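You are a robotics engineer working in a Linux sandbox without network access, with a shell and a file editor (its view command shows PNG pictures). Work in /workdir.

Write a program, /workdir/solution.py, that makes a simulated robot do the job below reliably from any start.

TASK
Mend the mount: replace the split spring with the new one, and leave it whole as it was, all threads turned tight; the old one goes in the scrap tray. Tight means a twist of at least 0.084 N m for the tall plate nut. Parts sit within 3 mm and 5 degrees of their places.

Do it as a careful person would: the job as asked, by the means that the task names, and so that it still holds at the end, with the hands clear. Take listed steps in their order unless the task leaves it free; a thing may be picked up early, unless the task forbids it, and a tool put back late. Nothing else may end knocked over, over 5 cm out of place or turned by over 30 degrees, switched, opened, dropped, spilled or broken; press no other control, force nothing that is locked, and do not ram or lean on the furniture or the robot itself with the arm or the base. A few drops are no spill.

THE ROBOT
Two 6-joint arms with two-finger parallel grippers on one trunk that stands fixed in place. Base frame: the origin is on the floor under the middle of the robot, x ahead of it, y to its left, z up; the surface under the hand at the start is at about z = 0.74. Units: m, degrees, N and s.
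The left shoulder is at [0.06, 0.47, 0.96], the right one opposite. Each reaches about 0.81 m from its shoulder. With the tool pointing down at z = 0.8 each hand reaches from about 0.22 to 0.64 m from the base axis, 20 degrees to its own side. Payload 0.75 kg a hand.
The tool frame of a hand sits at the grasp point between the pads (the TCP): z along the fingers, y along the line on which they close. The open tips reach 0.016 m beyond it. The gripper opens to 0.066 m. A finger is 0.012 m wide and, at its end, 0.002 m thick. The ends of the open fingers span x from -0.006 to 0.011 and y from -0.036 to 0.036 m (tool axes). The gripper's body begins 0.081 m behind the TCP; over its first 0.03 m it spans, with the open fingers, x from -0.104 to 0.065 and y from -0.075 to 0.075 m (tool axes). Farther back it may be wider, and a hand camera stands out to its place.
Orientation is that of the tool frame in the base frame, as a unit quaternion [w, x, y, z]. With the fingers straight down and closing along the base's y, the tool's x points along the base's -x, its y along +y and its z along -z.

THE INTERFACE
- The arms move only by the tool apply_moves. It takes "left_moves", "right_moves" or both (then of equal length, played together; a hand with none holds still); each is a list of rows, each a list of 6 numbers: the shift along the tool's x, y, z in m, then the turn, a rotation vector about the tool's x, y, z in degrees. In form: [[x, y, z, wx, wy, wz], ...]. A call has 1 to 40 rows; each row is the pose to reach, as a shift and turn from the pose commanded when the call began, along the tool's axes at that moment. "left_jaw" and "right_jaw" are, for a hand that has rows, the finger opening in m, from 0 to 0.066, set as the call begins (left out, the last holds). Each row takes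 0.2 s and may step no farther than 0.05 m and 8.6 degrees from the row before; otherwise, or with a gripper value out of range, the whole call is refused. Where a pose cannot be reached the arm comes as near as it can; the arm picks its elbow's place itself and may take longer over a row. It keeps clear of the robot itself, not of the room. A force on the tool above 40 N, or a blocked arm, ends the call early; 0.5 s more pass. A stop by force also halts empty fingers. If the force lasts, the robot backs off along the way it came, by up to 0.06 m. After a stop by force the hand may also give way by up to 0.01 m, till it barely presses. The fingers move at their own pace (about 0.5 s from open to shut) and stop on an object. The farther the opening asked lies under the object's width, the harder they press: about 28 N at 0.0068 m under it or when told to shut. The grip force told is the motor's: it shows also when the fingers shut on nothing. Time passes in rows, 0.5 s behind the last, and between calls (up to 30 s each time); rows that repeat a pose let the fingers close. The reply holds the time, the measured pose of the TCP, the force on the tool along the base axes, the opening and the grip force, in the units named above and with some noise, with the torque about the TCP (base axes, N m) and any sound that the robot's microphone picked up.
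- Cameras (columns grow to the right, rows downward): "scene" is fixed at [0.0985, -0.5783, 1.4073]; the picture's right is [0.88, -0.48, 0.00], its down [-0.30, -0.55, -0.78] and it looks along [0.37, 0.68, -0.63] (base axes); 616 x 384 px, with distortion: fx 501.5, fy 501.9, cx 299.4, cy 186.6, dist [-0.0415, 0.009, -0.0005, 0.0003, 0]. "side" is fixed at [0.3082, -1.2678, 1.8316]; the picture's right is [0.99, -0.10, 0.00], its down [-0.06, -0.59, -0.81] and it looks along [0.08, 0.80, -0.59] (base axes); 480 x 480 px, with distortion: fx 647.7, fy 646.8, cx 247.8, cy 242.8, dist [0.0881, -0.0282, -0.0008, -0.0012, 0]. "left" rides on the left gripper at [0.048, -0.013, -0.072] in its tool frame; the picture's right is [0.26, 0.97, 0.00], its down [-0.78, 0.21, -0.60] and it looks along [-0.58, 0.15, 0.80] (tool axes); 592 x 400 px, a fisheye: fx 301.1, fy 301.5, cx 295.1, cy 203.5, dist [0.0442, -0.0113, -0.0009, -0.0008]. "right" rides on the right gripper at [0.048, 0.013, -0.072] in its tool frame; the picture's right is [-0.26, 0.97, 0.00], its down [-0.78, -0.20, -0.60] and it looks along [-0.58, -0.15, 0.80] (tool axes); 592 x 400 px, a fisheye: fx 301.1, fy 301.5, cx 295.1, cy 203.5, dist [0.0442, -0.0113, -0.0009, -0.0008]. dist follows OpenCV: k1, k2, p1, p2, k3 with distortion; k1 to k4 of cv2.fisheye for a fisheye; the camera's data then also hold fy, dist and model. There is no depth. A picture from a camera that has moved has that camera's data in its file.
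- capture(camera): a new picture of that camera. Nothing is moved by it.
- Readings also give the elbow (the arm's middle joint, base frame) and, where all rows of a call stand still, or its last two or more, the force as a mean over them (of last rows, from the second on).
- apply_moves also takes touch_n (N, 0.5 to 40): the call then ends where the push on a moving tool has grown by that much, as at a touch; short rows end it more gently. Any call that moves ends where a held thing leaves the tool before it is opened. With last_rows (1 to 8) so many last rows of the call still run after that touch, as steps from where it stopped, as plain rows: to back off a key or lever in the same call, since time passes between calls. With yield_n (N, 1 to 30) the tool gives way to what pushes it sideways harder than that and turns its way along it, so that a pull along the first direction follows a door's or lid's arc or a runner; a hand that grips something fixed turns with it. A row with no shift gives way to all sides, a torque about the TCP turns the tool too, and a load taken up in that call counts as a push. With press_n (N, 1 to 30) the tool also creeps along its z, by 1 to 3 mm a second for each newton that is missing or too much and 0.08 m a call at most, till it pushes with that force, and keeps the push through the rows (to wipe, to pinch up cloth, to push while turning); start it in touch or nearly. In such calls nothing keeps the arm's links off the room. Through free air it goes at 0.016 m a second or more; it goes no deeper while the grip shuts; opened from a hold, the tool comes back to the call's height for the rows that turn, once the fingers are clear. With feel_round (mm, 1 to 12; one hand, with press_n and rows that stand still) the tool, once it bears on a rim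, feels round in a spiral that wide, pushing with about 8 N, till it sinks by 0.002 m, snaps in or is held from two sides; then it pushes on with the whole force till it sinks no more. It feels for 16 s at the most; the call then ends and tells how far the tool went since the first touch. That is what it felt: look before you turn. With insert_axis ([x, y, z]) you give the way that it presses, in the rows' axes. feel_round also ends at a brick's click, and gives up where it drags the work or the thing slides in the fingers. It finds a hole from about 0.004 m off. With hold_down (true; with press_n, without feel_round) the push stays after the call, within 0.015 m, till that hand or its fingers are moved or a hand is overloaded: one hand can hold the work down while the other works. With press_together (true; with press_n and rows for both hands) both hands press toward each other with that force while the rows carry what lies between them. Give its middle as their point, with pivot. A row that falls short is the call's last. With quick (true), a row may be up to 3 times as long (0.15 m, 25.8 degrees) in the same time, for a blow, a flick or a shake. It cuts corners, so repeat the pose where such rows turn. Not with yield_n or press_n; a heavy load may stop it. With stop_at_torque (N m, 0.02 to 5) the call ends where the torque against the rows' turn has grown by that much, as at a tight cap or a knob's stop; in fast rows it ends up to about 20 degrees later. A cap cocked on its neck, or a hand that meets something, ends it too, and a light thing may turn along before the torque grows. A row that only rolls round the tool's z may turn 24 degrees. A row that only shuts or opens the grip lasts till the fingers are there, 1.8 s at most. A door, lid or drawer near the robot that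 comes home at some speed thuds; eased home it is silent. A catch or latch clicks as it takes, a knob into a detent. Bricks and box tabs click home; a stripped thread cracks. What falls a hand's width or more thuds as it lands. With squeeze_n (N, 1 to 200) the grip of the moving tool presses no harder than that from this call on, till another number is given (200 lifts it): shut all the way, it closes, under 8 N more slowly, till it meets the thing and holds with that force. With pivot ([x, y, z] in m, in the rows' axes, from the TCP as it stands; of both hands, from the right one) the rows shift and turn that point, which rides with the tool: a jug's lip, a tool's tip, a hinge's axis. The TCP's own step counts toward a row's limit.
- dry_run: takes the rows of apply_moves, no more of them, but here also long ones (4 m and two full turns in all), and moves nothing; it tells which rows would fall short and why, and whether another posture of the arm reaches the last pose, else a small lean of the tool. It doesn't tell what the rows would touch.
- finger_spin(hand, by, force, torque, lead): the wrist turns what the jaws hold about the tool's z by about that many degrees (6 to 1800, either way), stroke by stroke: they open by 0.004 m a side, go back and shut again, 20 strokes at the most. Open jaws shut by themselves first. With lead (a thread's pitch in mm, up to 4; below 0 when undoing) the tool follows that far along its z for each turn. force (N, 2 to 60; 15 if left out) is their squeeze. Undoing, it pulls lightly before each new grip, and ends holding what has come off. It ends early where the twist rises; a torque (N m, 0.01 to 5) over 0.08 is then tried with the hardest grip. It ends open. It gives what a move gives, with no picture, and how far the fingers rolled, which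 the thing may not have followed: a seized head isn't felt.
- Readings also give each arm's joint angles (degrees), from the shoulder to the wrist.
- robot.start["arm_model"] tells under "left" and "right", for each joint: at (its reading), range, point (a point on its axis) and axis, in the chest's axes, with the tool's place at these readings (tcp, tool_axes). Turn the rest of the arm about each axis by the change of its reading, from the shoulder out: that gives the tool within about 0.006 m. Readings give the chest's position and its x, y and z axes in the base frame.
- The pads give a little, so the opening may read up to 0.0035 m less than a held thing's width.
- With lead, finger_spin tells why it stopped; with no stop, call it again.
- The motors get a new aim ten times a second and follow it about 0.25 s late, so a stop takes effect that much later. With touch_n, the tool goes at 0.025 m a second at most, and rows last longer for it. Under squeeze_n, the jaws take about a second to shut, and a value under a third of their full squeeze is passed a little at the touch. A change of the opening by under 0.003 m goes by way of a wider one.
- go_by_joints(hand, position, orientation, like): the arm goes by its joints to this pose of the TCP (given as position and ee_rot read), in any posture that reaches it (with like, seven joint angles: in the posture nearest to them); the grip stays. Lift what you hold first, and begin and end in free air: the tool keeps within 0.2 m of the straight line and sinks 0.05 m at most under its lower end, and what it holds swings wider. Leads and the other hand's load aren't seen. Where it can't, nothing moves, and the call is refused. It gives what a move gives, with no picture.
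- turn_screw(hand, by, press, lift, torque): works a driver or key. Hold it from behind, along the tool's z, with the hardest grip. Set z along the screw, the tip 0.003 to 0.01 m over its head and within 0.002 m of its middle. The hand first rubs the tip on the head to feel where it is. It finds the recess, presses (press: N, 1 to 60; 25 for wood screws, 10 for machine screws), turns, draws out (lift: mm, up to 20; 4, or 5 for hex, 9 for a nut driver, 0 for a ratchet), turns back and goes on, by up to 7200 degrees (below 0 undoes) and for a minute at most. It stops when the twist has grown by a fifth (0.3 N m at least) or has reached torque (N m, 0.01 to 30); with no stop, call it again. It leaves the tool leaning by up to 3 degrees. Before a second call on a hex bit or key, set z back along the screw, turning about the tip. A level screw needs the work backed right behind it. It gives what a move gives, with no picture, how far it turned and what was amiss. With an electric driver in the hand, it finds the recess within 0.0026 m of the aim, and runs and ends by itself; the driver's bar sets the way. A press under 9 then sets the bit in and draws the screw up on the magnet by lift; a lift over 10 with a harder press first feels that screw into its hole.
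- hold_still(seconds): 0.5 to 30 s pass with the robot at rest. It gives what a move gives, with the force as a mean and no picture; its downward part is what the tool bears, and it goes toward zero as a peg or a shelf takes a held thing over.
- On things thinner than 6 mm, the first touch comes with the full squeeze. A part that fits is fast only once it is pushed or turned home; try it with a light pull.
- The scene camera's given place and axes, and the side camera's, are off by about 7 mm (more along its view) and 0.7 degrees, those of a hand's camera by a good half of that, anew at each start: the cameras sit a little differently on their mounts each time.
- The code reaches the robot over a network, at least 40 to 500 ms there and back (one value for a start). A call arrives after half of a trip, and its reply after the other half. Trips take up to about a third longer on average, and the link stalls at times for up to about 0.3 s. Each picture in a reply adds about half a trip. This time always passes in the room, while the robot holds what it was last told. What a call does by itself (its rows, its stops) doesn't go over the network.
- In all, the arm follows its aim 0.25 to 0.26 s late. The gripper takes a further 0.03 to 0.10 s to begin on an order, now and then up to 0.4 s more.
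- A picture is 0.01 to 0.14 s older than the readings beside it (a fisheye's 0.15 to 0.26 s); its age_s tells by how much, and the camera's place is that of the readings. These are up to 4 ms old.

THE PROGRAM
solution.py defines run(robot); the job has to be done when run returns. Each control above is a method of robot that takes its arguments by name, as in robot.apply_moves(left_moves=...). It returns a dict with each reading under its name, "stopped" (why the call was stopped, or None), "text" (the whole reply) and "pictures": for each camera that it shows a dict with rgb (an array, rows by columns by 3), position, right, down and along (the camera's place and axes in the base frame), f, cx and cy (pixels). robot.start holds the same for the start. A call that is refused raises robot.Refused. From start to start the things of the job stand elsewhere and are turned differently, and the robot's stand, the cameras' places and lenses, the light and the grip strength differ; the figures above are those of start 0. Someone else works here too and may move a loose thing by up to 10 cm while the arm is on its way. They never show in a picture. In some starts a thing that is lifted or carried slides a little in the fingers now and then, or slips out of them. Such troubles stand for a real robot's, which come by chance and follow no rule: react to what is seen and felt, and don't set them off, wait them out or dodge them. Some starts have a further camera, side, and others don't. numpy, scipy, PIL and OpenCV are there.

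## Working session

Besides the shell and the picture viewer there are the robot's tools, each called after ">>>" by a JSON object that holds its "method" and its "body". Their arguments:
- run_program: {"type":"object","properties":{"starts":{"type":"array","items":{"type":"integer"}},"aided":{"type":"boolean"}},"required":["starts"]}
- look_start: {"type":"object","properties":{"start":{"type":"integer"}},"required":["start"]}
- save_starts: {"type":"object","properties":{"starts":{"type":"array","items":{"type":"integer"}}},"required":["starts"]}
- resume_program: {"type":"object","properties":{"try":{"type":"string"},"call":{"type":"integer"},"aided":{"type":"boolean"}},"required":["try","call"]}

Start 0 reads:
time_s: 0.0
left_position: [0.3075, 0.1739, 1.0794]
left_ee_rot: [-0.005, 0.001, 1.0, 0.005]
left_force: [0.1, 0.3, 0.6]
left_ft_torque: [0.01, -0.01, -0.04]
left_gripper_width: 0.0661
left_gripper_force: 0.2
left_joint angles: [50.0, 5.9, 0.0, 79.0, 0.1, 96.0, 49.9]
left_elbow: [0.1177, 0.4016, 1.2537]
right_position: [0.2695, -0.104, 1.0837]
right_ee_rot: [-0.003, -0.002, 1.0, -0.006]
right_force: [0.2, -0.1, 0.9]
right_ft_torque: [-0.02, 0.03, 0.0]
right_gripper_width: 0.0659
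right_gripper_force: 0.2
right_joint angles: [60.2, 13.5, 0.0, 67.7, 0.1, 99.6, 60.0]
right_elbow: [0.1234, -0.359, 1.2362]
chest position: [0.0, -0.0, 0.9602]
chest axes: [[1.0, 0.0, 0.0], [0.0, 1.0, 0.0], [0.0, 0.0, 1.0]]
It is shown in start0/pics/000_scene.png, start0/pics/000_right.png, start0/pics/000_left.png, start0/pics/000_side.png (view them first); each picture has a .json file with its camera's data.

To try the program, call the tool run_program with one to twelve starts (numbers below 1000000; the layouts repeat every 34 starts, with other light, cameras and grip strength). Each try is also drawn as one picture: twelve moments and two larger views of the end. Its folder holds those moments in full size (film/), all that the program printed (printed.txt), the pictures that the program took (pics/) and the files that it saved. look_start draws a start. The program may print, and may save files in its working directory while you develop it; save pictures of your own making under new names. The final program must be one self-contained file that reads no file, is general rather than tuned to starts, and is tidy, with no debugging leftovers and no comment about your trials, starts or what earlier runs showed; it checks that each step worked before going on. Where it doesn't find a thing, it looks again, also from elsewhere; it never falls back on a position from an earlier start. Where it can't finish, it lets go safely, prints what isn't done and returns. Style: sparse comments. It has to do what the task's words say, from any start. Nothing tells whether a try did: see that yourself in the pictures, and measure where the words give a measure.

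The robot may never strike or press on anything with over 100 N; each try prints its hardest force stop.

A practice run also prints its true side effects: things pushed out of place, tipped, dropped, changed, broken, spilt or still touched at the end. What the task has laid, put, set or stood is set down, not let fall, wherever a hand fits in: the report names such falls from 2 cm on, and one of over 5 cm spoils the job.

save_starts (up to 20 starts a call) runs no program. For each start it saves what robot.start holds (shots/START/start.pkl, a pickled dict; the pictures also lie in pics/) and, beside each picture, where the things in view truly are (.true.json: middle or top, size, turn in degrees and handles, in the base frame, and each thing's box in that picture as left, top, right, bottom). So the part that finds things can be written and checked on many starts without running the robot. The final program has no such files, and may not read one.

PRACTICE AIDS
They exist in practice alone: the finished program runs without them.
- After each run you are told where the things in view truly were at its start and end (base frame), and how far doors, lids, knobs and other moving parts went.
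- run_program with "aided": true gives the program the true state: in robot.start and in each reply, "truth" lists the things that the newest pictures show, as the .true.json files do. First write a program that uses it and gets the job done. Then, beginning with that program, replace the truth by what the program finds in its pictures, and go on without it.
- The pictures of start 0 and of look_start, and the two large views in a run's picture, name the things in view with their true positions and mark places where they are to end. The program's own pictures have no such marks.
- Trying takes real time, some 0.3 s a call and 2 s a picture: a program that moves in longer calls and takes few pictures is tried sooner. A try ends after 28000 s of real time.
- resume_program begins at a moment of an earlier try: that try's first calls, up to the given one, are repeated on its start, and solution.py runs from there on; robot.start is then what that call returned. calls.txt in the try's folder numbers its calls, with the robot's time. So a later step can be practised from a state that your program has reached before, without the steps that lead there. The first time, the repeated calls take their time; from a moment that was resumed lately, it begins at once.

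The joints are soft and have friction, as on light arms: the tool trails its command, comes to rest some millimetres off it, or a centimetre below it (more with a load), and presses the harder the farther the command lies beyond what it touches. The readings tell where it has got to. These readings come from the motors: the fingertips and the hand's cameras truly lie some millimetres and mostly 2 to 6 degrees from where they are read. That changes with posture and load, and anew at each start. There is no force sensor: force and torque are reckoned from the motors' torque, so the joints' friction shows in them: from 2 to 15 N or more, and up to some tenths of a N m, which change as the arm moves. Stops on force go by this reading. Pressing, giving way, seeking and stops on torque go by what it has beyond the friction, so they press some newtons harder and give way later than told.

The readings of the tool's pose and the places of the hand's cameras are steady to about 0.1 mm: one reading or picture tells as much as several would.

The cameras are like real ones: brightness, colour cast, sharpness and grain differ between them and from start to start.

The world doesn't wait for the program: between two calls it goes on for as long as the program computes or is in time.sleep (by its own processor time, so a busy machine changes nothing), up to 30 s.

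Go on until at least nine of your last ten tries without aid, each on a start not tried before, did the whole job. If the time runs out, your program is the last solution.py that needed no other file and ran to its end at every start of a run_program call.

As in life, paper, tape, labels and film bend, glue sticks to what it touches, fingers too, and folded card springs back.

```bash
cd /workdir; ls -laR . | head -50; for f in start0/pics/*.json; do echo $f; cat $f; echo; done
```

```text
.:
total 16
drwxr-xr-x  4 agent agent 4096 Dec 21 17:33 .
drwxr-xr-x 22 root  root  4096 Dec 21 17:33 ..
drwxr-xr-x  2 agent agent 4096 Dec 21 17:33 pics
drwxr-xr-x  3 agent agent 4096 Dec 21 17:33 start0

./pics:
total 8
drwxr-xr-x 2 agent agent 4096 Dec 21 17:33 .
drwxr-xr-x 4 agent agent 4096 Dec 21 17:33 ..

./start0:
total 12
drwxr-xr-x 3 agent agent 4096 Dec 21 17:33 .
drwxr-xr-x 4 agent agent 4096 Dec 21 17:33 ..
drwxr-xr-x 2 agent agent 4096 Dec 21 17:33 pics

./start0/pics:
total 1232
drwxr-xr-x 2 agent agent   4096 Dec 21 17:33 .
drwxr-xr-x 3 agent agent   4096 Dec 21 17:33 ..
-rw-r--r-- 1 agent agent    275 Jan  1  1970 000_left.json
-rw-r--r-- 1 agent agent 303768 Jan  1  1970 000_left.png
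-rw-r--r-- 1 agent agent    279 Jan  1  1970 000_right.json
-rw-r--r-- 1 agent agent 313793 Jan  1  1970 000_right.png
-rw-r--r-- 1 agent agent    276 Jan  1  1970 000_scene.json
-rw-r--r-- 1 agent agent 311345 Jan  1  1970 000_scene.png
-rw-r--r-- 1 agent agent    277 Jan  1  1970 000_side.json
-rw-r--r-- 1 agent agent 298232 Jan  1  1970 000_side.png
start0/pics/000_left.json
{"position": [0.2598, 0.1606, 1.1522], "right": [-0.2542, 0.967, 0.0134], "down": [0.7832, 0.1978, 0.5895], "along": [0.5674, 0.1604, -0.8077], "f": 301.1, "cx": 295.1, "cy": 203.5, "fy": 301.5, "dist": [0.0442, -0.0113, -0.0009, -0.0008], "model": "fisheye", "age_s": 0.206}
start0/pics/000_right.json
{"position": [0.2215, -0.0905, 1.1568], "right": [0.2513, 0.9678, -0.0135], "down": [0.7819, -0.1948, 0.5921], "along": [0.5705, -0.1594, -0.8057], "f": 301.1, "cx": 295.1, "cy": 203.5, "fy": 301.5, "dist": [0.0442, -0.0113, -0.0009, -0.0008], "model": "fisheye", "age_s": 0.197}
start0/pics/000_scene.json
{"position": [0.0985, -0.5783, 1.4073], "right": [0.8781, -0.4784, 0.0], "down": [-0.3019, -0.5542, -0.7757], "along": [0.3711, 0.6812, -0.6311], "f": 501.5, "cx": 299.4, "cy": 186.6, "fy": 501.9, "dist": [-0.0415, 0.009, -0.0005, 0.0003, 0], "model": "radial", "age_s": 0.08}
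start0/pics/000_side.json
{"position": [0.3082, -1.2678, 1.8316], "right": [0.9947, -0.1024, 0.0], "down": [-0.0607, -0.5899, -0.8052], "along": [0.0825, 0.801, -0.593], "f": 647.7, "cx": 247.8, "cy": 242.8, "fy": 646.8, "dist": [0.0881, -0.0282, -0.0008, -0.0012, 0], "model": "radial", "age_s": 0.065}
```

View /workdir/start0/pics/000_scene.png

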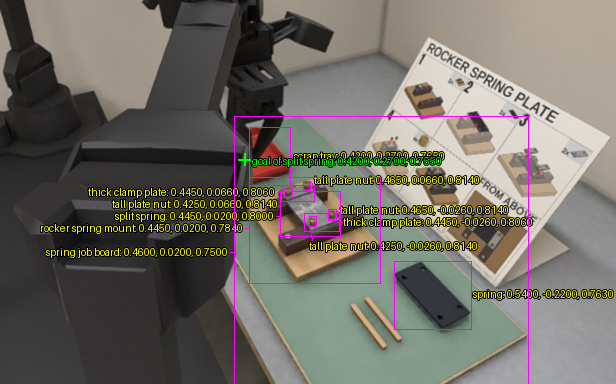

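View /workdir/start0/pics/000_right.png

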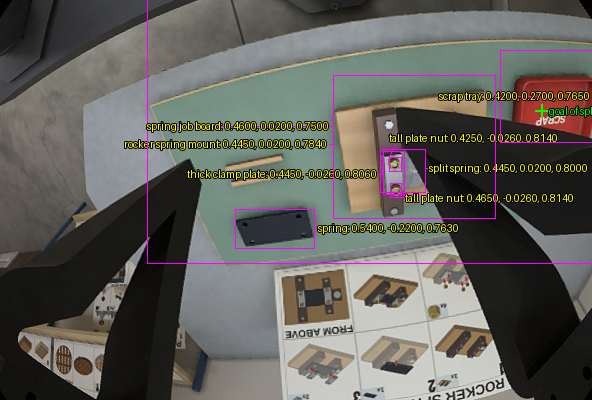

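View /workdir/start0/pics/000_left.png

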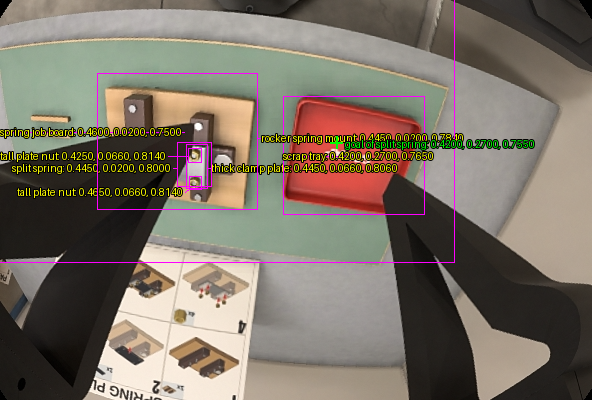

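View /workdir/start0/pics/000_side.png

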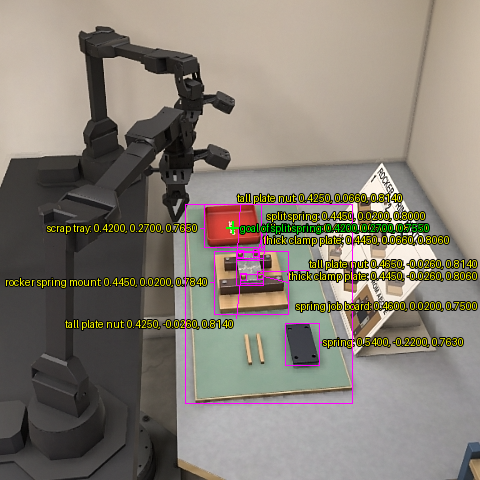

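>>> {"method": "save_starts", "body": {"starts": [0,1,2,3,4,5,6,7,8,9,10,11,12,13,14,15,16,17,18,19]}}

```text
shots/0: start.pkl, pics/000_scene.true.json, pics/000_right.true.json, pics/000_left.true.json, pics/000_side.true.json
shots/1: start.pkl, pics/000_scene.true.json, pics/000_right.true.json, pics/000_left.true.json, pics/000_side.true.json
shots/2: start.pkl, pics/000_scene.true.json, pics/000_right.true.json, pics/000_left.true.json, pics/000_side.true.json
shots/3: start.pkl, pics/000_scene.true.json, pics/000_right.true.json, pics/000_left.true.json, pics/000_side.true.json
shots/4: start.pkl, pics/000_scene.true.json, pics/000_right.true.json, pics/000_left.true.json, pics/000_side.true.json
shots/5: start.pkl, pics/000_scene.true.json, pics/000_right.true.json, pics/000_left.true.json, pics/000_side.true.json
shots/6: start.pkl, pics/000_scene.true.json, pics/000_right.true.json, pics/000_left.true.json, pics/000_side.true.json
shots/7: start.pkl, pics/000_scene.true.json, pics/000_right.true.json, pics/000_left.true.json, pics/000_side.true.json
shots/8: start.pkl, pics/000_scene.true.json, pics/000_right.true.json, pics/000_left.true.json, pics/000_side.true.json
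shots/9: start.pkl, pics/000_scene.true.json, pics/000_right.true.json, pics/000_left.true.json, pics/000_side.true.json
shots/10: start.pkl, pics/000_scene.true.json, pics/000_right.true.json, pics/000_left.true.json, pics/000_side.true.json
shots/11: start.pkl, pics/000_scene.true.json, pics/000_right.true.json, pics/000_left.true.json, pics/000_side.true.json
shots/12: start.pkl, pics/000_scene.true.json, pics/000_right.true.json, pics/000_left.true.json, pics/000_side.true.json
shots/13: start.pkl, pics/000_scene.true.json, pics/000_right.true.json, pics/000_left.true.json, pics/000_side.true.json
shots/14: start.pkl, pics/000_scene.true.json, pics/000_right.true.json, pics/000_left.true.json, pics/000_side.true.json
shots/15: start.pkl, pics/000_scene.true.json, pics/000_right.true.json, pics/000_left.true.json, pics/000_side.true.json
shots/16: start.pkl, pics/000_scene.true.json, pics/000_right.true.json, pics/000_left.true.json, pics/000_side.true.json
shots/17: start.pkl, pics/000_scene.true.json, pics/000_right.true.json, pics/000_left.true.json, pics/000_side.true.json
shots/18: start.pkl, pics/000_scene.true.json, pics/000_right.true.json, pics/000_left.true.json, pics/000_side.true.json
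shots/19: start.pkl, pics/000_scene.true.json, pics/000_right.true.json, pics/000_left.true.json, pics/000_side.true.json
```

```bash
cd /workdir; nproc; free -g; python3 -c "
import sys, numpy, scipy, cv2, PIL
print(sys.version, numpy.__version__, scipy.__version__, cv2.__version__, PIL.__version__)"; pip list 2>/dev/null | head -50
```

```text
2
               total        used        free      shared  buff/cache   available
Mem:               3           0           3           0           0           3
Swap:              0           0           0
3.13.15 (main, Aug  5 2026, 12:25:43) [GCC 15.3.0] 2.3.5 1.16.1 4.12.0 12.3.0
```

>>> {"method": "save_starts", "body": {"starts": [20,21,22,23,24,25,26,27,28,29,30,31,32,33]}}

```text
shots/20: start.pkl, pics/000_scene.true.json, pics/000_right.true.json, pics/000_left.true.json, pics/000_side.true.json
shots/21: start.pkl, pics/000_scene.true.json, pics/000_right.true.json, pics/000_left.true.json, pics/000_side.true.json
shots/22: start.pkl, pics/000_scene.true.json, pics/000_right.true.json, pics/000_left.true.json, pics/000_side.true.json
shots/23: start.pkl, pics/000_scene.true.json, pics/000_right.true.json, pics/000_left.true.json, pics/000_side.true.json
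shots/24: start.pkl, pics/000_scene.true.json, pics/000_right.true.json, pics/000_left.true.json, pics/000_side.true.json
shots/25: start.pkl, pics/000_scene.true.json, pics/000_right.true.json, pics/000_left.true.json, pics/000_side.true.json
shots/26: start.pkl, pics/000_scene.true.json, pics/000_right.true.json, pics/000_left.true.json, pics/000_side.true.json
shots/27: start.pkl, pics/000_scene.true.json, pics/000_right.true.json, pics/000_left.true.json, pics/000_side.true.json
shots/28: start.pkl, pics/000_scene.true.json, pics/000_right.true.json, pics/000_left.true.json, pics/000_side.true.json
shots/29: start.pkl, pics/000_scene.true.json, pics/000_right.true.json, pics/000_left.true.json, pics/000_side.true.json
shots/30: start.pkl, pics/000_scene.true.json, pics/000_right.true.json, pics/000_left.true.json, pics/000_side.true.json
shots/31: start.pkl, pics/000_scene.true.json, pics/000_right.true.json, pics/000_left.true.json, pics/000_side.true.json
shots/32: start.pkl, pics/000_scene.true.json, pics/000_right.true.json, pics/000_left.true.json, pics/000_side.true.json
shots/33: start.pkl, pics/000_scene.true.json, pics/000_right.true.json, pics/000_left.true.json, pics/000_side.true.json
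```

```bash
cd /workdir; ls shots/0 shots/0/pics; cat shots/0/pics/000_side.true.json; echo; python3 -c "
import pickle, numpy as np
s=pickle.load(open('shots/0/start.pkl','rb'))
for k,v in s.items():
    if k=='pictures':
        for c,p in v.items(): print(c,{a:(b if a!='rgb' else b.shape) for a,b in p.items()})
    else: print(k,':',v)
"
```

```text
shots/0:
pics
start.pkl

shots/0/pics:
000_left.json
000_left.png
000_left.true.json
000_right.json
000_right.png
000_right.true.json
000_scene.json
000_scene.png
000_scene.true.json
000_side.json
000_side.png
000_side.true.json
{"time_s": 0.0, "things": [{"name": "spring", "centre": [0.54, -0.22, 0.763], "size": [0.123, 0.058, 0.006], "yaw": -90.0, "tilt": 0, "foot_top_z": [0.76, 0.766], "box": [285, 323, 319, 365]}, {"name": "thick clamp plate", "centre": [0.445, 0.066, 0.806], "size": [0.024, 0.058, 0.006], "yaw": -90.0, "tilt": 0, "foot_top_z": [0.803, 0.809], "box": [236, 252, 259, 260]}, {"name": "thick clamp plate", "centre": [0.445, -0.026, 0.806], "size": [0.024, 0.058, 0.006], "yaw": -90.0, "tilt": 0, "foot_top_z": [0.803, 0.809], "box": [240, 274, 263, 283]}, {"name": "tall plate nut", "centre": [0.425, 0.066, 0.814], "size": [0.013, 0.015, 0.011], "yaw": -90.0, "tilt": 0, "foot_top_z": [0.809, 0.82], "box": [237, 250, 243, 257]}, {"name": "tall plate nut", "centre": [0.465, 0.066, 0.814], "size": [0.013, 0.015, 0.011], "yaw": -90.0, "tilt": 0, "foot_top_z": [0.809, 0.82], "box": [253, 249, 258, 256]}, {"name": "tall plate nut", "centre": [0.425, -0.026, 0.814], "size": [0.013, 0.015, 0.011], "yaw": -90.0, "tilt": 0, "foot_top_z": [0.809, 0.82], "box": [240, 273, 246, 280]}, {"name": "tall plate nut", "centre": [0.465, -0.026, 0.814], "size": [0.013, 0.015, 0.011], "yaw": -90.0, "tilt": 0, "foot_top_z": [0.809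, 0.82], "box": [257, 271, 263, 279]}, {"name": "split spring", "centre": [0.445, 0.02, 0.8], "size": [0.123, 0.058, 0.006], "yaw": -90.0, "tilt": 0, "foot_top_z": [0.797, 0.803], "box": [236, 258, 263, 285]}, {"name": "scrap", "top": [0.42, 0.27, 0.755], "size": [0.164, 0.144], "yaw": -90.0}, {"name": "scrap tray", "centre": [0.42, 0.27, 0.765], "size": [0.17, 0.15, 0.028], "yaw": -90.0, "tilt": 0, "foot_top_z": [0.751, 0.779], "box": [204, 204, 261, 247]}, {"name": "rocker spring mount", "centre": [0.445, 0.02, 0.784], "size": [0.22, 0.17, 0.066], "yaw": -90.0, "tilt": 0, "foot_top_z": [0.751, 0.817], "box": [214, 251, 288, 314]}, {"name": "spring job board", "centre": [0.46, 0.02, 0.75], "size": [0.74, 0.34, 0.02], "yaw": -90.0, "tilt": 0, "foot_top_z": [0.74, 0.76], "box": [185, 204, 352, 403]}]}
stopped : None
text : time_s: 0.0
left_position: [0.3075, 0.1739, 1.0794]
left_ee_rot: [-0.005, 0.001, 1.0, 0.005]
left_force: [0.1, 0.3, 0.6]
left_ft_torque: [0.01, -0.01, -0.04]
left_gripper_width: 0.0661
left_gripper_force: 0.2
left_joint angles: [50.0, 5.9, 0.0, 79.0, 0.1, 96.0, 49.9]
left_elbow: [0.1177, 0.4016, 1.2537]
right_position: [0.2695, -0.104, 1.0837]
right_ee_rot: [-0.003, -0.002, 1.0, -0.006]
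right_force: [0.2, -0.1, 0.9]
right_ft_torque: [-0.02, 0.03, 0.0]
right_gripper_width: 0.0659
right_gripper_force: 0.2
right_joint angles: [60.2, 13.5, 0.0, 67.7, 0.1, 99.6, 60.0]
right_elbow: [0.1234, -0.359, 1.2362]
chest position: [0.0, -0.0, 0.9602]
chest axes: [[1.0, 0.0, 0.0], [0.0, 1.0, 0.0], [0.0, 0.0, 1.0]]
time_s : 0.0
left_position : [0.3075, 0.1739, 1.0794]
left_ee_rot : [-0.005, 0.001, 1.0, 0.005]
left_force : [0.1, 0.3, 0.6]
left_ft_torque : [0.01, -0.01, -0.04]
left_gripper_width : 0.0661
left_gripper_force : 0.2
left_joint angles : [50.0, 5.9, 0.0, 79.0, 0.1, 96.0, 49.9]
left_elbow : [0.1177, 0.4016, 1.2537]
right_position : [0.2695, -0.104, 1.0837]
right_ee_rot : [-0.003, -0.002, 1.0, -0.006]
right_force : [0.2, -0.1, 0.9]
right_ft_torque : [-0.02, 0.03, 0.0]
right_gripper_width : 0.0659
right_gripper_force : 0.2
right_joint angles : [60.2, 13.5, 0.0, 67.7, 0.1, 99.6, 60.0]
right_elbow : [0.1234, -0.359, 1.2362]
chest position : [0.0, -0.0, 0.9602]
chest axes : [[1.0, 0.0, 0.0], [0.0, 1.0, 0.0], [0.0, 0.0, 1.0]]
scene {'position': array([ 0.0985, -0.5783,  1.4073]), 'right': array([ 0.8781, -0.4784,  0.    ]), 'down': array([-0.3019, -0.5542, -0.7757]), 'along': array([ 0.3711,  0.6812, -0.6311]), 'f': 501.5, 'cx': 299.4, 'cy': 186.6, 'fy': 501.9, 'dist': array([-0.0415,  0.009 , -0.0005,  0.0003,  0.    ]), 'model': 'radial', 'age_s': 0.08, 'rgb': (384, 616, 3)}
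right {'position': array([ 0.2215, -0.0905,  1.1568]), 'right': array([ 0.2513,  0.9678, -0.0135]), 'down': array([ 0.7819, -0.1948,  0.5921]), 'along': array([ 0.5705, -0.1594, -0.8057]), 'f': 301.1, 'cx': 295.1, 'cy': 203.5, 'fy': 301.5, 'dist': array([ 0.0442, -0.0113, -0.0009, -0.0008]), 'model': 'fisheye', 'age_s': 0.197, 'rgb': (400, 592, 3)}
left {'position': array([0.2598, 0.1606, 1.1522]), 'right': array([-0.2542,  0.967 ,  0.0134]), 'down': array([0.7832, 0.1978, 0.5895]), 'along': array([ 0.5674,  0.1604, -0.8077]), 'f': 301.1, 'cx': 295.1, 'cy': 203.5, 'fy': 301.5, 'dist': array([ 0.0442, -0.0113, -0.0009, -0.0008]), 'model': 'fisheye', 'age_s': 0.206, 'rgb': (400, 592, 3)}
side {'position': array([ 0.3082, -1.2678,  1.8316]), 'right': array([ 0.9947, -0.1024,  0.    ]), 'down': array([-0.0607, -0.5899, -0.8052]), 'along': array([ 0.0825,  0.801 , -0.593 ]), 'f': 647.7, 'cx': 247.8, 'cy': 242.8, 'fy': 646.8, 'dist': array([ 0.0881, -0.0282, -0.0008, -0.0012,  0.    ]), 'model': 'radial', 'age_s': 0.065, 'rgb': (480, 480, 3)}
arm_model : {'left': {'at': [50.03, 5.88, 0.0, 78.99, 0.15, 95.98, 49.86], 'range': [[-175.0, 175.0], [-104.0, 70.0], [0.0, 0.0], [2.0, 178.0], [-175.0, 175.0], [-105.0, 126.0], [-175.0, 175.0]], 'point': [[0.06, 0.47, -0.048], [0.06, 0.47, 0.0], [0.06, 0.47, 0.0], [0.1178, 0.4011, 0.2923], [0.2458, 0.2484, 0.3102], [0.3097, 0.1721, 0.3191], [0.3085, 0.1731, 0.2144]], 'axis': [[0.0, 0.0, -1.0], [0.7664, 0.6424, 0.0], [0.0, 0.0, 0.0], [0.7664, 0.6424, 0.0], [-0.6398, 0.7633, -0.0894], [0.7665, 0.6422, -0.0026], [0.0115, -0.0097, 0.9999]], 'slides': [False, False, False, False, False, False, False], 'tcp': [0.3075, 0.174, 0.1194], 'tool_axes': [[-0.9999, 0.0024, 0.0107], [0.0025, 1.0, 0.0097], [-0.0107, 0.0097, -0.9999]]}, 'right': {'at': [60.22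, 13.54, 0.0, 67.72, 0.06, 99.6, 59.95], 'range': [[-175.0, 175.0], [-104.0, 70.0], [0.0, 0.0], [2.0, 178.0], [-175.0, 175.0], [-105.0, 126.0], [-175.0, 175.0]], 'point': [[0.06, -0.47, -0.0481], [0.06, -0.47, 0.0], [0.06, -0.47, 0.0], [0.1236, -0.3588, 0.2777], [0.2218, -0.1872, 0.3081], [0.2709, -0.1014, 0.3233], [0.27, -0.1027, 0.2186]], 'axis': [[0.0, 0.0, 1.0], [-0.868, 0.4966, 0.0], [0.0, 0.0, 0.0], [-0.868, 0.4966, 0.0], [0.4909, 0.8579, 0.1519], [-0.868, 0.4965, 0.001], [-0.0083, -0.0125, -0.9999]], 'slides': [False, False, False, False, False, False, False], 'tcp': [0.2693, -0.1039, 0.1236], 'tool_axes': [[-1.0, -0.004, 0.0076], [-0.0041, 0.9999, -0.0125], [-0.0075, -0.0125, -0.9999]]}}
```

```bash
cd /workdir; mkdir -p tmp; cat > tools.py <<'E'
import json, pickle, numpy as np, cv2
from PIL import Image
def truth(s):
    out={}
    L=[]
    for c in ['side','scene','left','right']:
        try: t=json.load(open(f'shots/{s}/pics/000_{c}.true.json'))
        except Exception: continue
        for th in t['things']:
            key=(th['name'],tuple(th.get('centre',th.get('top'))))
            if key not in out: out[key]=th
    return list(out.values())
def montage(ims,cols,path,scale=1):
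    h=max(i.shape[0] for i in ims); w=max(i.shape[1] for i in ims)
    rows=(len(ims)+cols-1)//cols
    M=np.zeros((rows*h,cols*w,3),np.uint8)
    for k,i in enumerate(ims):
        if i.ndim==2: i=np.dstack([i]*3)
        M[(k//cols)*h:(k//cols)*h+i.shape[0],(k%cols)*w:(k%cols)*w+i.shape[1]]=i
    if scale!=1: M=cv2.resize(M,None,fx=scale,fy=scale,interpolation=cv2.INTER_CUBIC if scale>1 else cv2.INTER_AREA)
    Image.fromarray(M).save(path)
E
python3 -c "
from tools import *
for s in range(34):
    T=truth(s)
    st=pickle.load(open(f'shots/{s}/start.pkl','rb'))
    d={}
    for t in T: d.setdefault(t['name'],[]).append(t)
    f=lambda n:(d[n][0]['centre'],d[n][0]['yaw']) if n in d else None
    print(s,'mount',f('rocker spring mount'),'new',f('spring'),'tray',f('scrap tray'),'board',f('spring job board'),len(d.get('tall plate nut',[])), list(st['pictures']))
print(set(t['name'] for s in range(34) for t in truth(s)))
print(set((t['name'],tuple(t['size'])) for s in range(34) for t in truth(s)))
"
python3 -c "
from PIL import Image
for c in ['scene','side','left','right']:
    i=Image.open(f'/workdir/shots/0/pics/000_{c}.png'); i.resize((i.width*2,i.height*2),Image.LANCZOS).save(f'/workdir/tmp/s0_{c}.png')
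"
```

```text
0 mount ([0.445, 0.02, 0.784], -90.0) new ([0.54, -0.22, 0.763], -90.0) tray ([0.42, 0.27, 0.765], -90.0) board ([0.46, 0.02, 0.75], -90.0) 4 ['scene', 'right', 'left', 'side']
1 mount ([0.445, 0.02, 0.784], -90.0) new ([0.54, -0.22, 0.763], -90.0) tray ([0.42, 0.27, 0.765], -90.0) board ([0.46, 0.02, 0.75], -90.0) 4 ['scene', 'right', 'left', 'side']
2 mount ([0.395, 0.07, 0.784], -90.0) new ([0.49, -0.17, 0.763], -90.0) tray ([0.37, 0.32, 0.765], -90.0) board ([0.41, 0.07, 0.75], -90.0) 4 ['scene', 'right', 'left', 'side']
3 mount ([0.445, 0.02, 0.784], -90.0) new ([0.54, -0.22, 0.763], -90.0) tray ([0.42, 0.27, 0.765], -90.0) board ([0.46, 0.02, 0.75], -90.0) 4 ['scene', 'right', 'left', 'side']
4 mount ([0.445, 0.02, 0.784], -90.0) new ([0.54, -0.22, 0.763], -90.0) tray ([0.42, 0.27, 0.765], -90.0) board ([0.46, 0.02, 0.75], -90.0) 4 ['scene', 'right', 'left', 'side']
5 mount ([0.445, 0.02, 0.784], -90.0) new ([0.54, -0.22, 0.763], -90.0) tray ([0.42, 0.27, 0.765], -90.0) board ([0.46, 0.02, 0.75], -90.0) 4 ['scene', 'right', 'left', 'side']
6 mount ([0.445, 0.02, 0.784], -90.0) new ([0.54, -0.22, 0.763], -90.0) tray ([0.42, 0.27, 0.765], -90.0) board ([0.46, 0.02, 0.75], -90.0) 4 ['scene', 'right', 'left', 'side']
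7 mount ([0.445, 0.07, 0.784], -90.0) new ([0.54, -0.17, 0.763], -90.0) tray ([0.42, 0.32, 0.765], -90.0) board ([0.46, 0.07, 0.75], -90.0) 4 ['scene', 'right', 'left', 'side']
8 mount ([0.445, 0.02, 0.784], -90.0) new ([0.54, -0.22, 0.763], -90.0) tray ([0.42, 0.27, 0.765], -90.0) board ([0.46, 0.02, 0.75], -90.0) 4 ['scene', 'right', 'left', 'side']
9 mount ([0.445, 0.02, 0.784], -90.0) new ([0.54, -0.22, 0.763], -90.0) tray ([0.42, 0.27, 0.765], -90.0) board ([0.46, 0.02, 0.75], -90.0) 4 ['scene', 'right', 'left', 'side']
10 mount ([0.445, 0.02, 0.784], -90.0) new ([0.54, -0.22, 0.763], -90.0) tray ([0.42, 0.27, 0.765], -90.0) board ([0.46, 0.02, 0.75], -90.0) 4 ['scene', 'right', 'left', 'side']
11 mount ([0.445, 0.02, 0.784], -90.0) new ([0.54, -0.22, 0.763], -90.0) tray ([0.42, 0.27, 0.765], -90.0) board ([0.46, 0.02, 0.75], -90.0) 4 ['scene', 'right', 'left', 'side']
12 mount ([0.445, 0.02, 0.784], -90.0) new ([0.54, -0.22, 0.763], -90.0) tray ([0.42, 0.27, 0.765], -90.0) board ([0.46, 0.02, 0.75], -90.0) 4 ['scene', 'right', 'left', 'side']
13 mount ([0.445, 0.07, 0.784], -90.0) new ([0.54, -0.17, 0.763], -90.0) tray ([0.42, 0.32, 0.765], -90.0) board ([0.46, 0.07, 0.75], -90.0) 4 ['scene', 'right', 'left', 'side']
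14 mount ([0.395, 0.02, 0.784], -90.0) new ([0.49, -0.22, 0.763], -90.0) tray ([0.37, 0.27, 0.765], -90.0) board ([0.41, 0.02, 0.75], -90.0) 4 ['scene', 'right', 'left', 'side']
15 mount ([0.445, 0.02, 0.784], -90.0) new ([0.54, -0.22, 0.763], -90.0) tray ([0.42, 0.27, 0.765], -90.0) board ([0.46, 0.02, 0.75], -90.0) 4 ['scene', 'right', 'left', 'side']
16 mount ([0.445, 0.02, 0.784], -90.0) new ([0.54, -0.22, 0.763], -90.0) tray ([0.42, 0.27, 0.765], -90.0) board ([0.46, 0.02, 0.75], -90.0) 4 ['scene', 'right', 'left', 'side']
17 mount ([0.445, 0.02, 0.784], -90.0) new ([0.54, -0.22, 0.763], -90.0) tray ([0.42, 0.27, 0.765], -90.0) board ([0.46, 0.02, 0.75], -90.0) 4 ['scene', 'right', 'left', 'side']
18 mount ([0.395, 0.02, 0.784], -90.0) new ([0.49, -0.22, 0.763], -90.0) tray ([0.37, 0.27, 0.765], -90.0) board ([0.41, 0.02, 0.75], -90.0) 4 ['scene', 'right', 'left', 'side']
19 mount ([0.395, 0.02, 0.784], -90.0) new ([0.49, -0.22, 0.763], -90.0) tray ([0.37, 0.27, 0.765], -90.0) board ([0.41, 0.02, 0.75], -90.0) 4 ['scene', 'right', 'left', 'side']
20 mount ([0.395, 0.07, 0.784], -90.0) new ([0.49, -0.17, 0.763], -90.0) tray ([0.37, 0.32, 0.765], -90.0) board ([0.41, 0.07, 0.75], -90.0) 4 ['scene', 'right', 'left', 'side']
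21 mount ([0.445, 0.02, 0.784], -90.0) new ([0.54, -0.22, 0.763], -90.0) tray ([0.42, 0.27, 0.765], -90.0) board ([0.46, 0.02, 0.75], -90.0) 4 ['scene', 'right', 'left', 'side']
22 mount ([0.445, 0.02, 0.784], -90.0) new ([0.54, -0.22, 0.763], -90.0) tray ([0.42, 0.27, 0.765], -90.0) board ([0.46, 0.02, 0.75], -90.0) 4 ['scene', 'right', 'left', 'side']
23 mount ([0.395, 0.07, 0.784], -90.0) new ([0.49, -0.17, 0.763], -90.0) tray ([0.37, 0.32, 0.765], -90.0) board ([0.41, 0.07, 0.75], -90.0) 4 ['scene', 'right', 'left', 'side']
24 mount ([0.445, 0.02, 0.784], -90.0) new ([0.54, -0.22, 0.763], -90.0) tray ([0.42, 0.27, 0.765], -90.0) board ([0.46, 0.02, 0.75], -90.0) 4 ['scene', 'right', 'left', 'side']
25 mount ([0.445, 0.12, 0.784], -90.0) new ([0.54, -0.12, 0.763], -90.0) tray ([0.42, 0.37, 0.765], -90.0) board ([0.46, 0.12, 0.75], -90.0) 4 ['scene', 'right', 'left', 'side']
26 mount ([0.395, 0.07, 0.784], -90.0) new ([0.49, -0.17, 0.763], -90.0) tray ([0.37, 0.32, 0.765], -90.0) board ([0.41, 0.07, 0.75], -90.0) 4 ['scene', 'right', 'left', 'side']
27 mount ([0.395, 0.07, 0.784], -90.0) new ([0.49, -0.17, 0.763], -90.0) tray ([0.37, 0.32, 0.765], -90.0) board ([0.41, 0.07, 0.75], -90.0) 4 ['scene', 'right', 'left', 'side']
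28 mount ([0.445, 0.02, 0.784], -90.0) new ([0.54, -0.22, 0.763], -90.0) tray ([0.42, 0.27, 0.765], -90.0) board ([0.46, 0.02, 0.75], -90.0) 4 ['scene', 'right', 'left', 'side']
29 mount ([0.445, 0.02, 0.784], -90.0) new ([0.54, -0.22, 0.763], -90.0) tray ([0.42, 0.27, 0.765], -90.0) board ([0.46, 0.02, 0.75], -90.0) 4 ['scene', 'right', 'left', 'side']
30 mount ([0.445, 0.02, 0.784], -90.0) new ([0.54, -0.22, 0.763], -90.0) tray ([0.42, 0.27, 0.765], -90.0) board ([0.46, 0.02, 0.75], -90.0) 4 ['scene', 'right', 'left', 'side']
31 mount ([0.445, 0.07, 0.784], -90.0) new ([0.54, -0.17, 0.763], -90.0) tray ([0.42, 0.32, 0.765], -90.0) board ([0.46, 0.07, 0.75], -90.0) 4 ['scene', 'right', 'left', 'side']
32 mount ([0.395, 0.02, 0.784], -90.0) new ([0.49, -0.22, 0.763], -90.0) tray ([0.37, 0.27, 0.765], -90.0) board ([0.41, 0.02, 0.75], -90.0) 4 ['scene', 'right', 'left', 'side']
33 mount ([0.395, 0.12, 0.784], -90.0) new ([0.49, -0.12, 0.763], -90.0) tray ([0.37, 0.37, 0.765], -90.0) board ([0.41, 0.12, 0.75], -90.0) 4 ['scene', 'right', 'left', 'side']
{'spring leaflet', 'tall plate nut', 'split spring', 'spring job board', 'scrap tray', 'scrap', 'rocker spring mount', 'spring', 'thick clamp plate'}
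{('scrap', (0.164, 0.144)), ('thick clamp plate', (0.024, 0.058, 0.006)), ('spring job board', (0.74, 0.34, 0.02)), ('spring', (0.123, 0.058, 0.006)), ('rocker spring mount', (0.22, 0.17, 0.066)), ('split spring', (0.123, 0.058, 0.006)), ('spring leaflet', (0.42, 0.193, 0.265)), ('tall plate nut', (0.013, 0.015, 0.011)), ('scrap tray', (0.17, 0.15, 0.028))}
```

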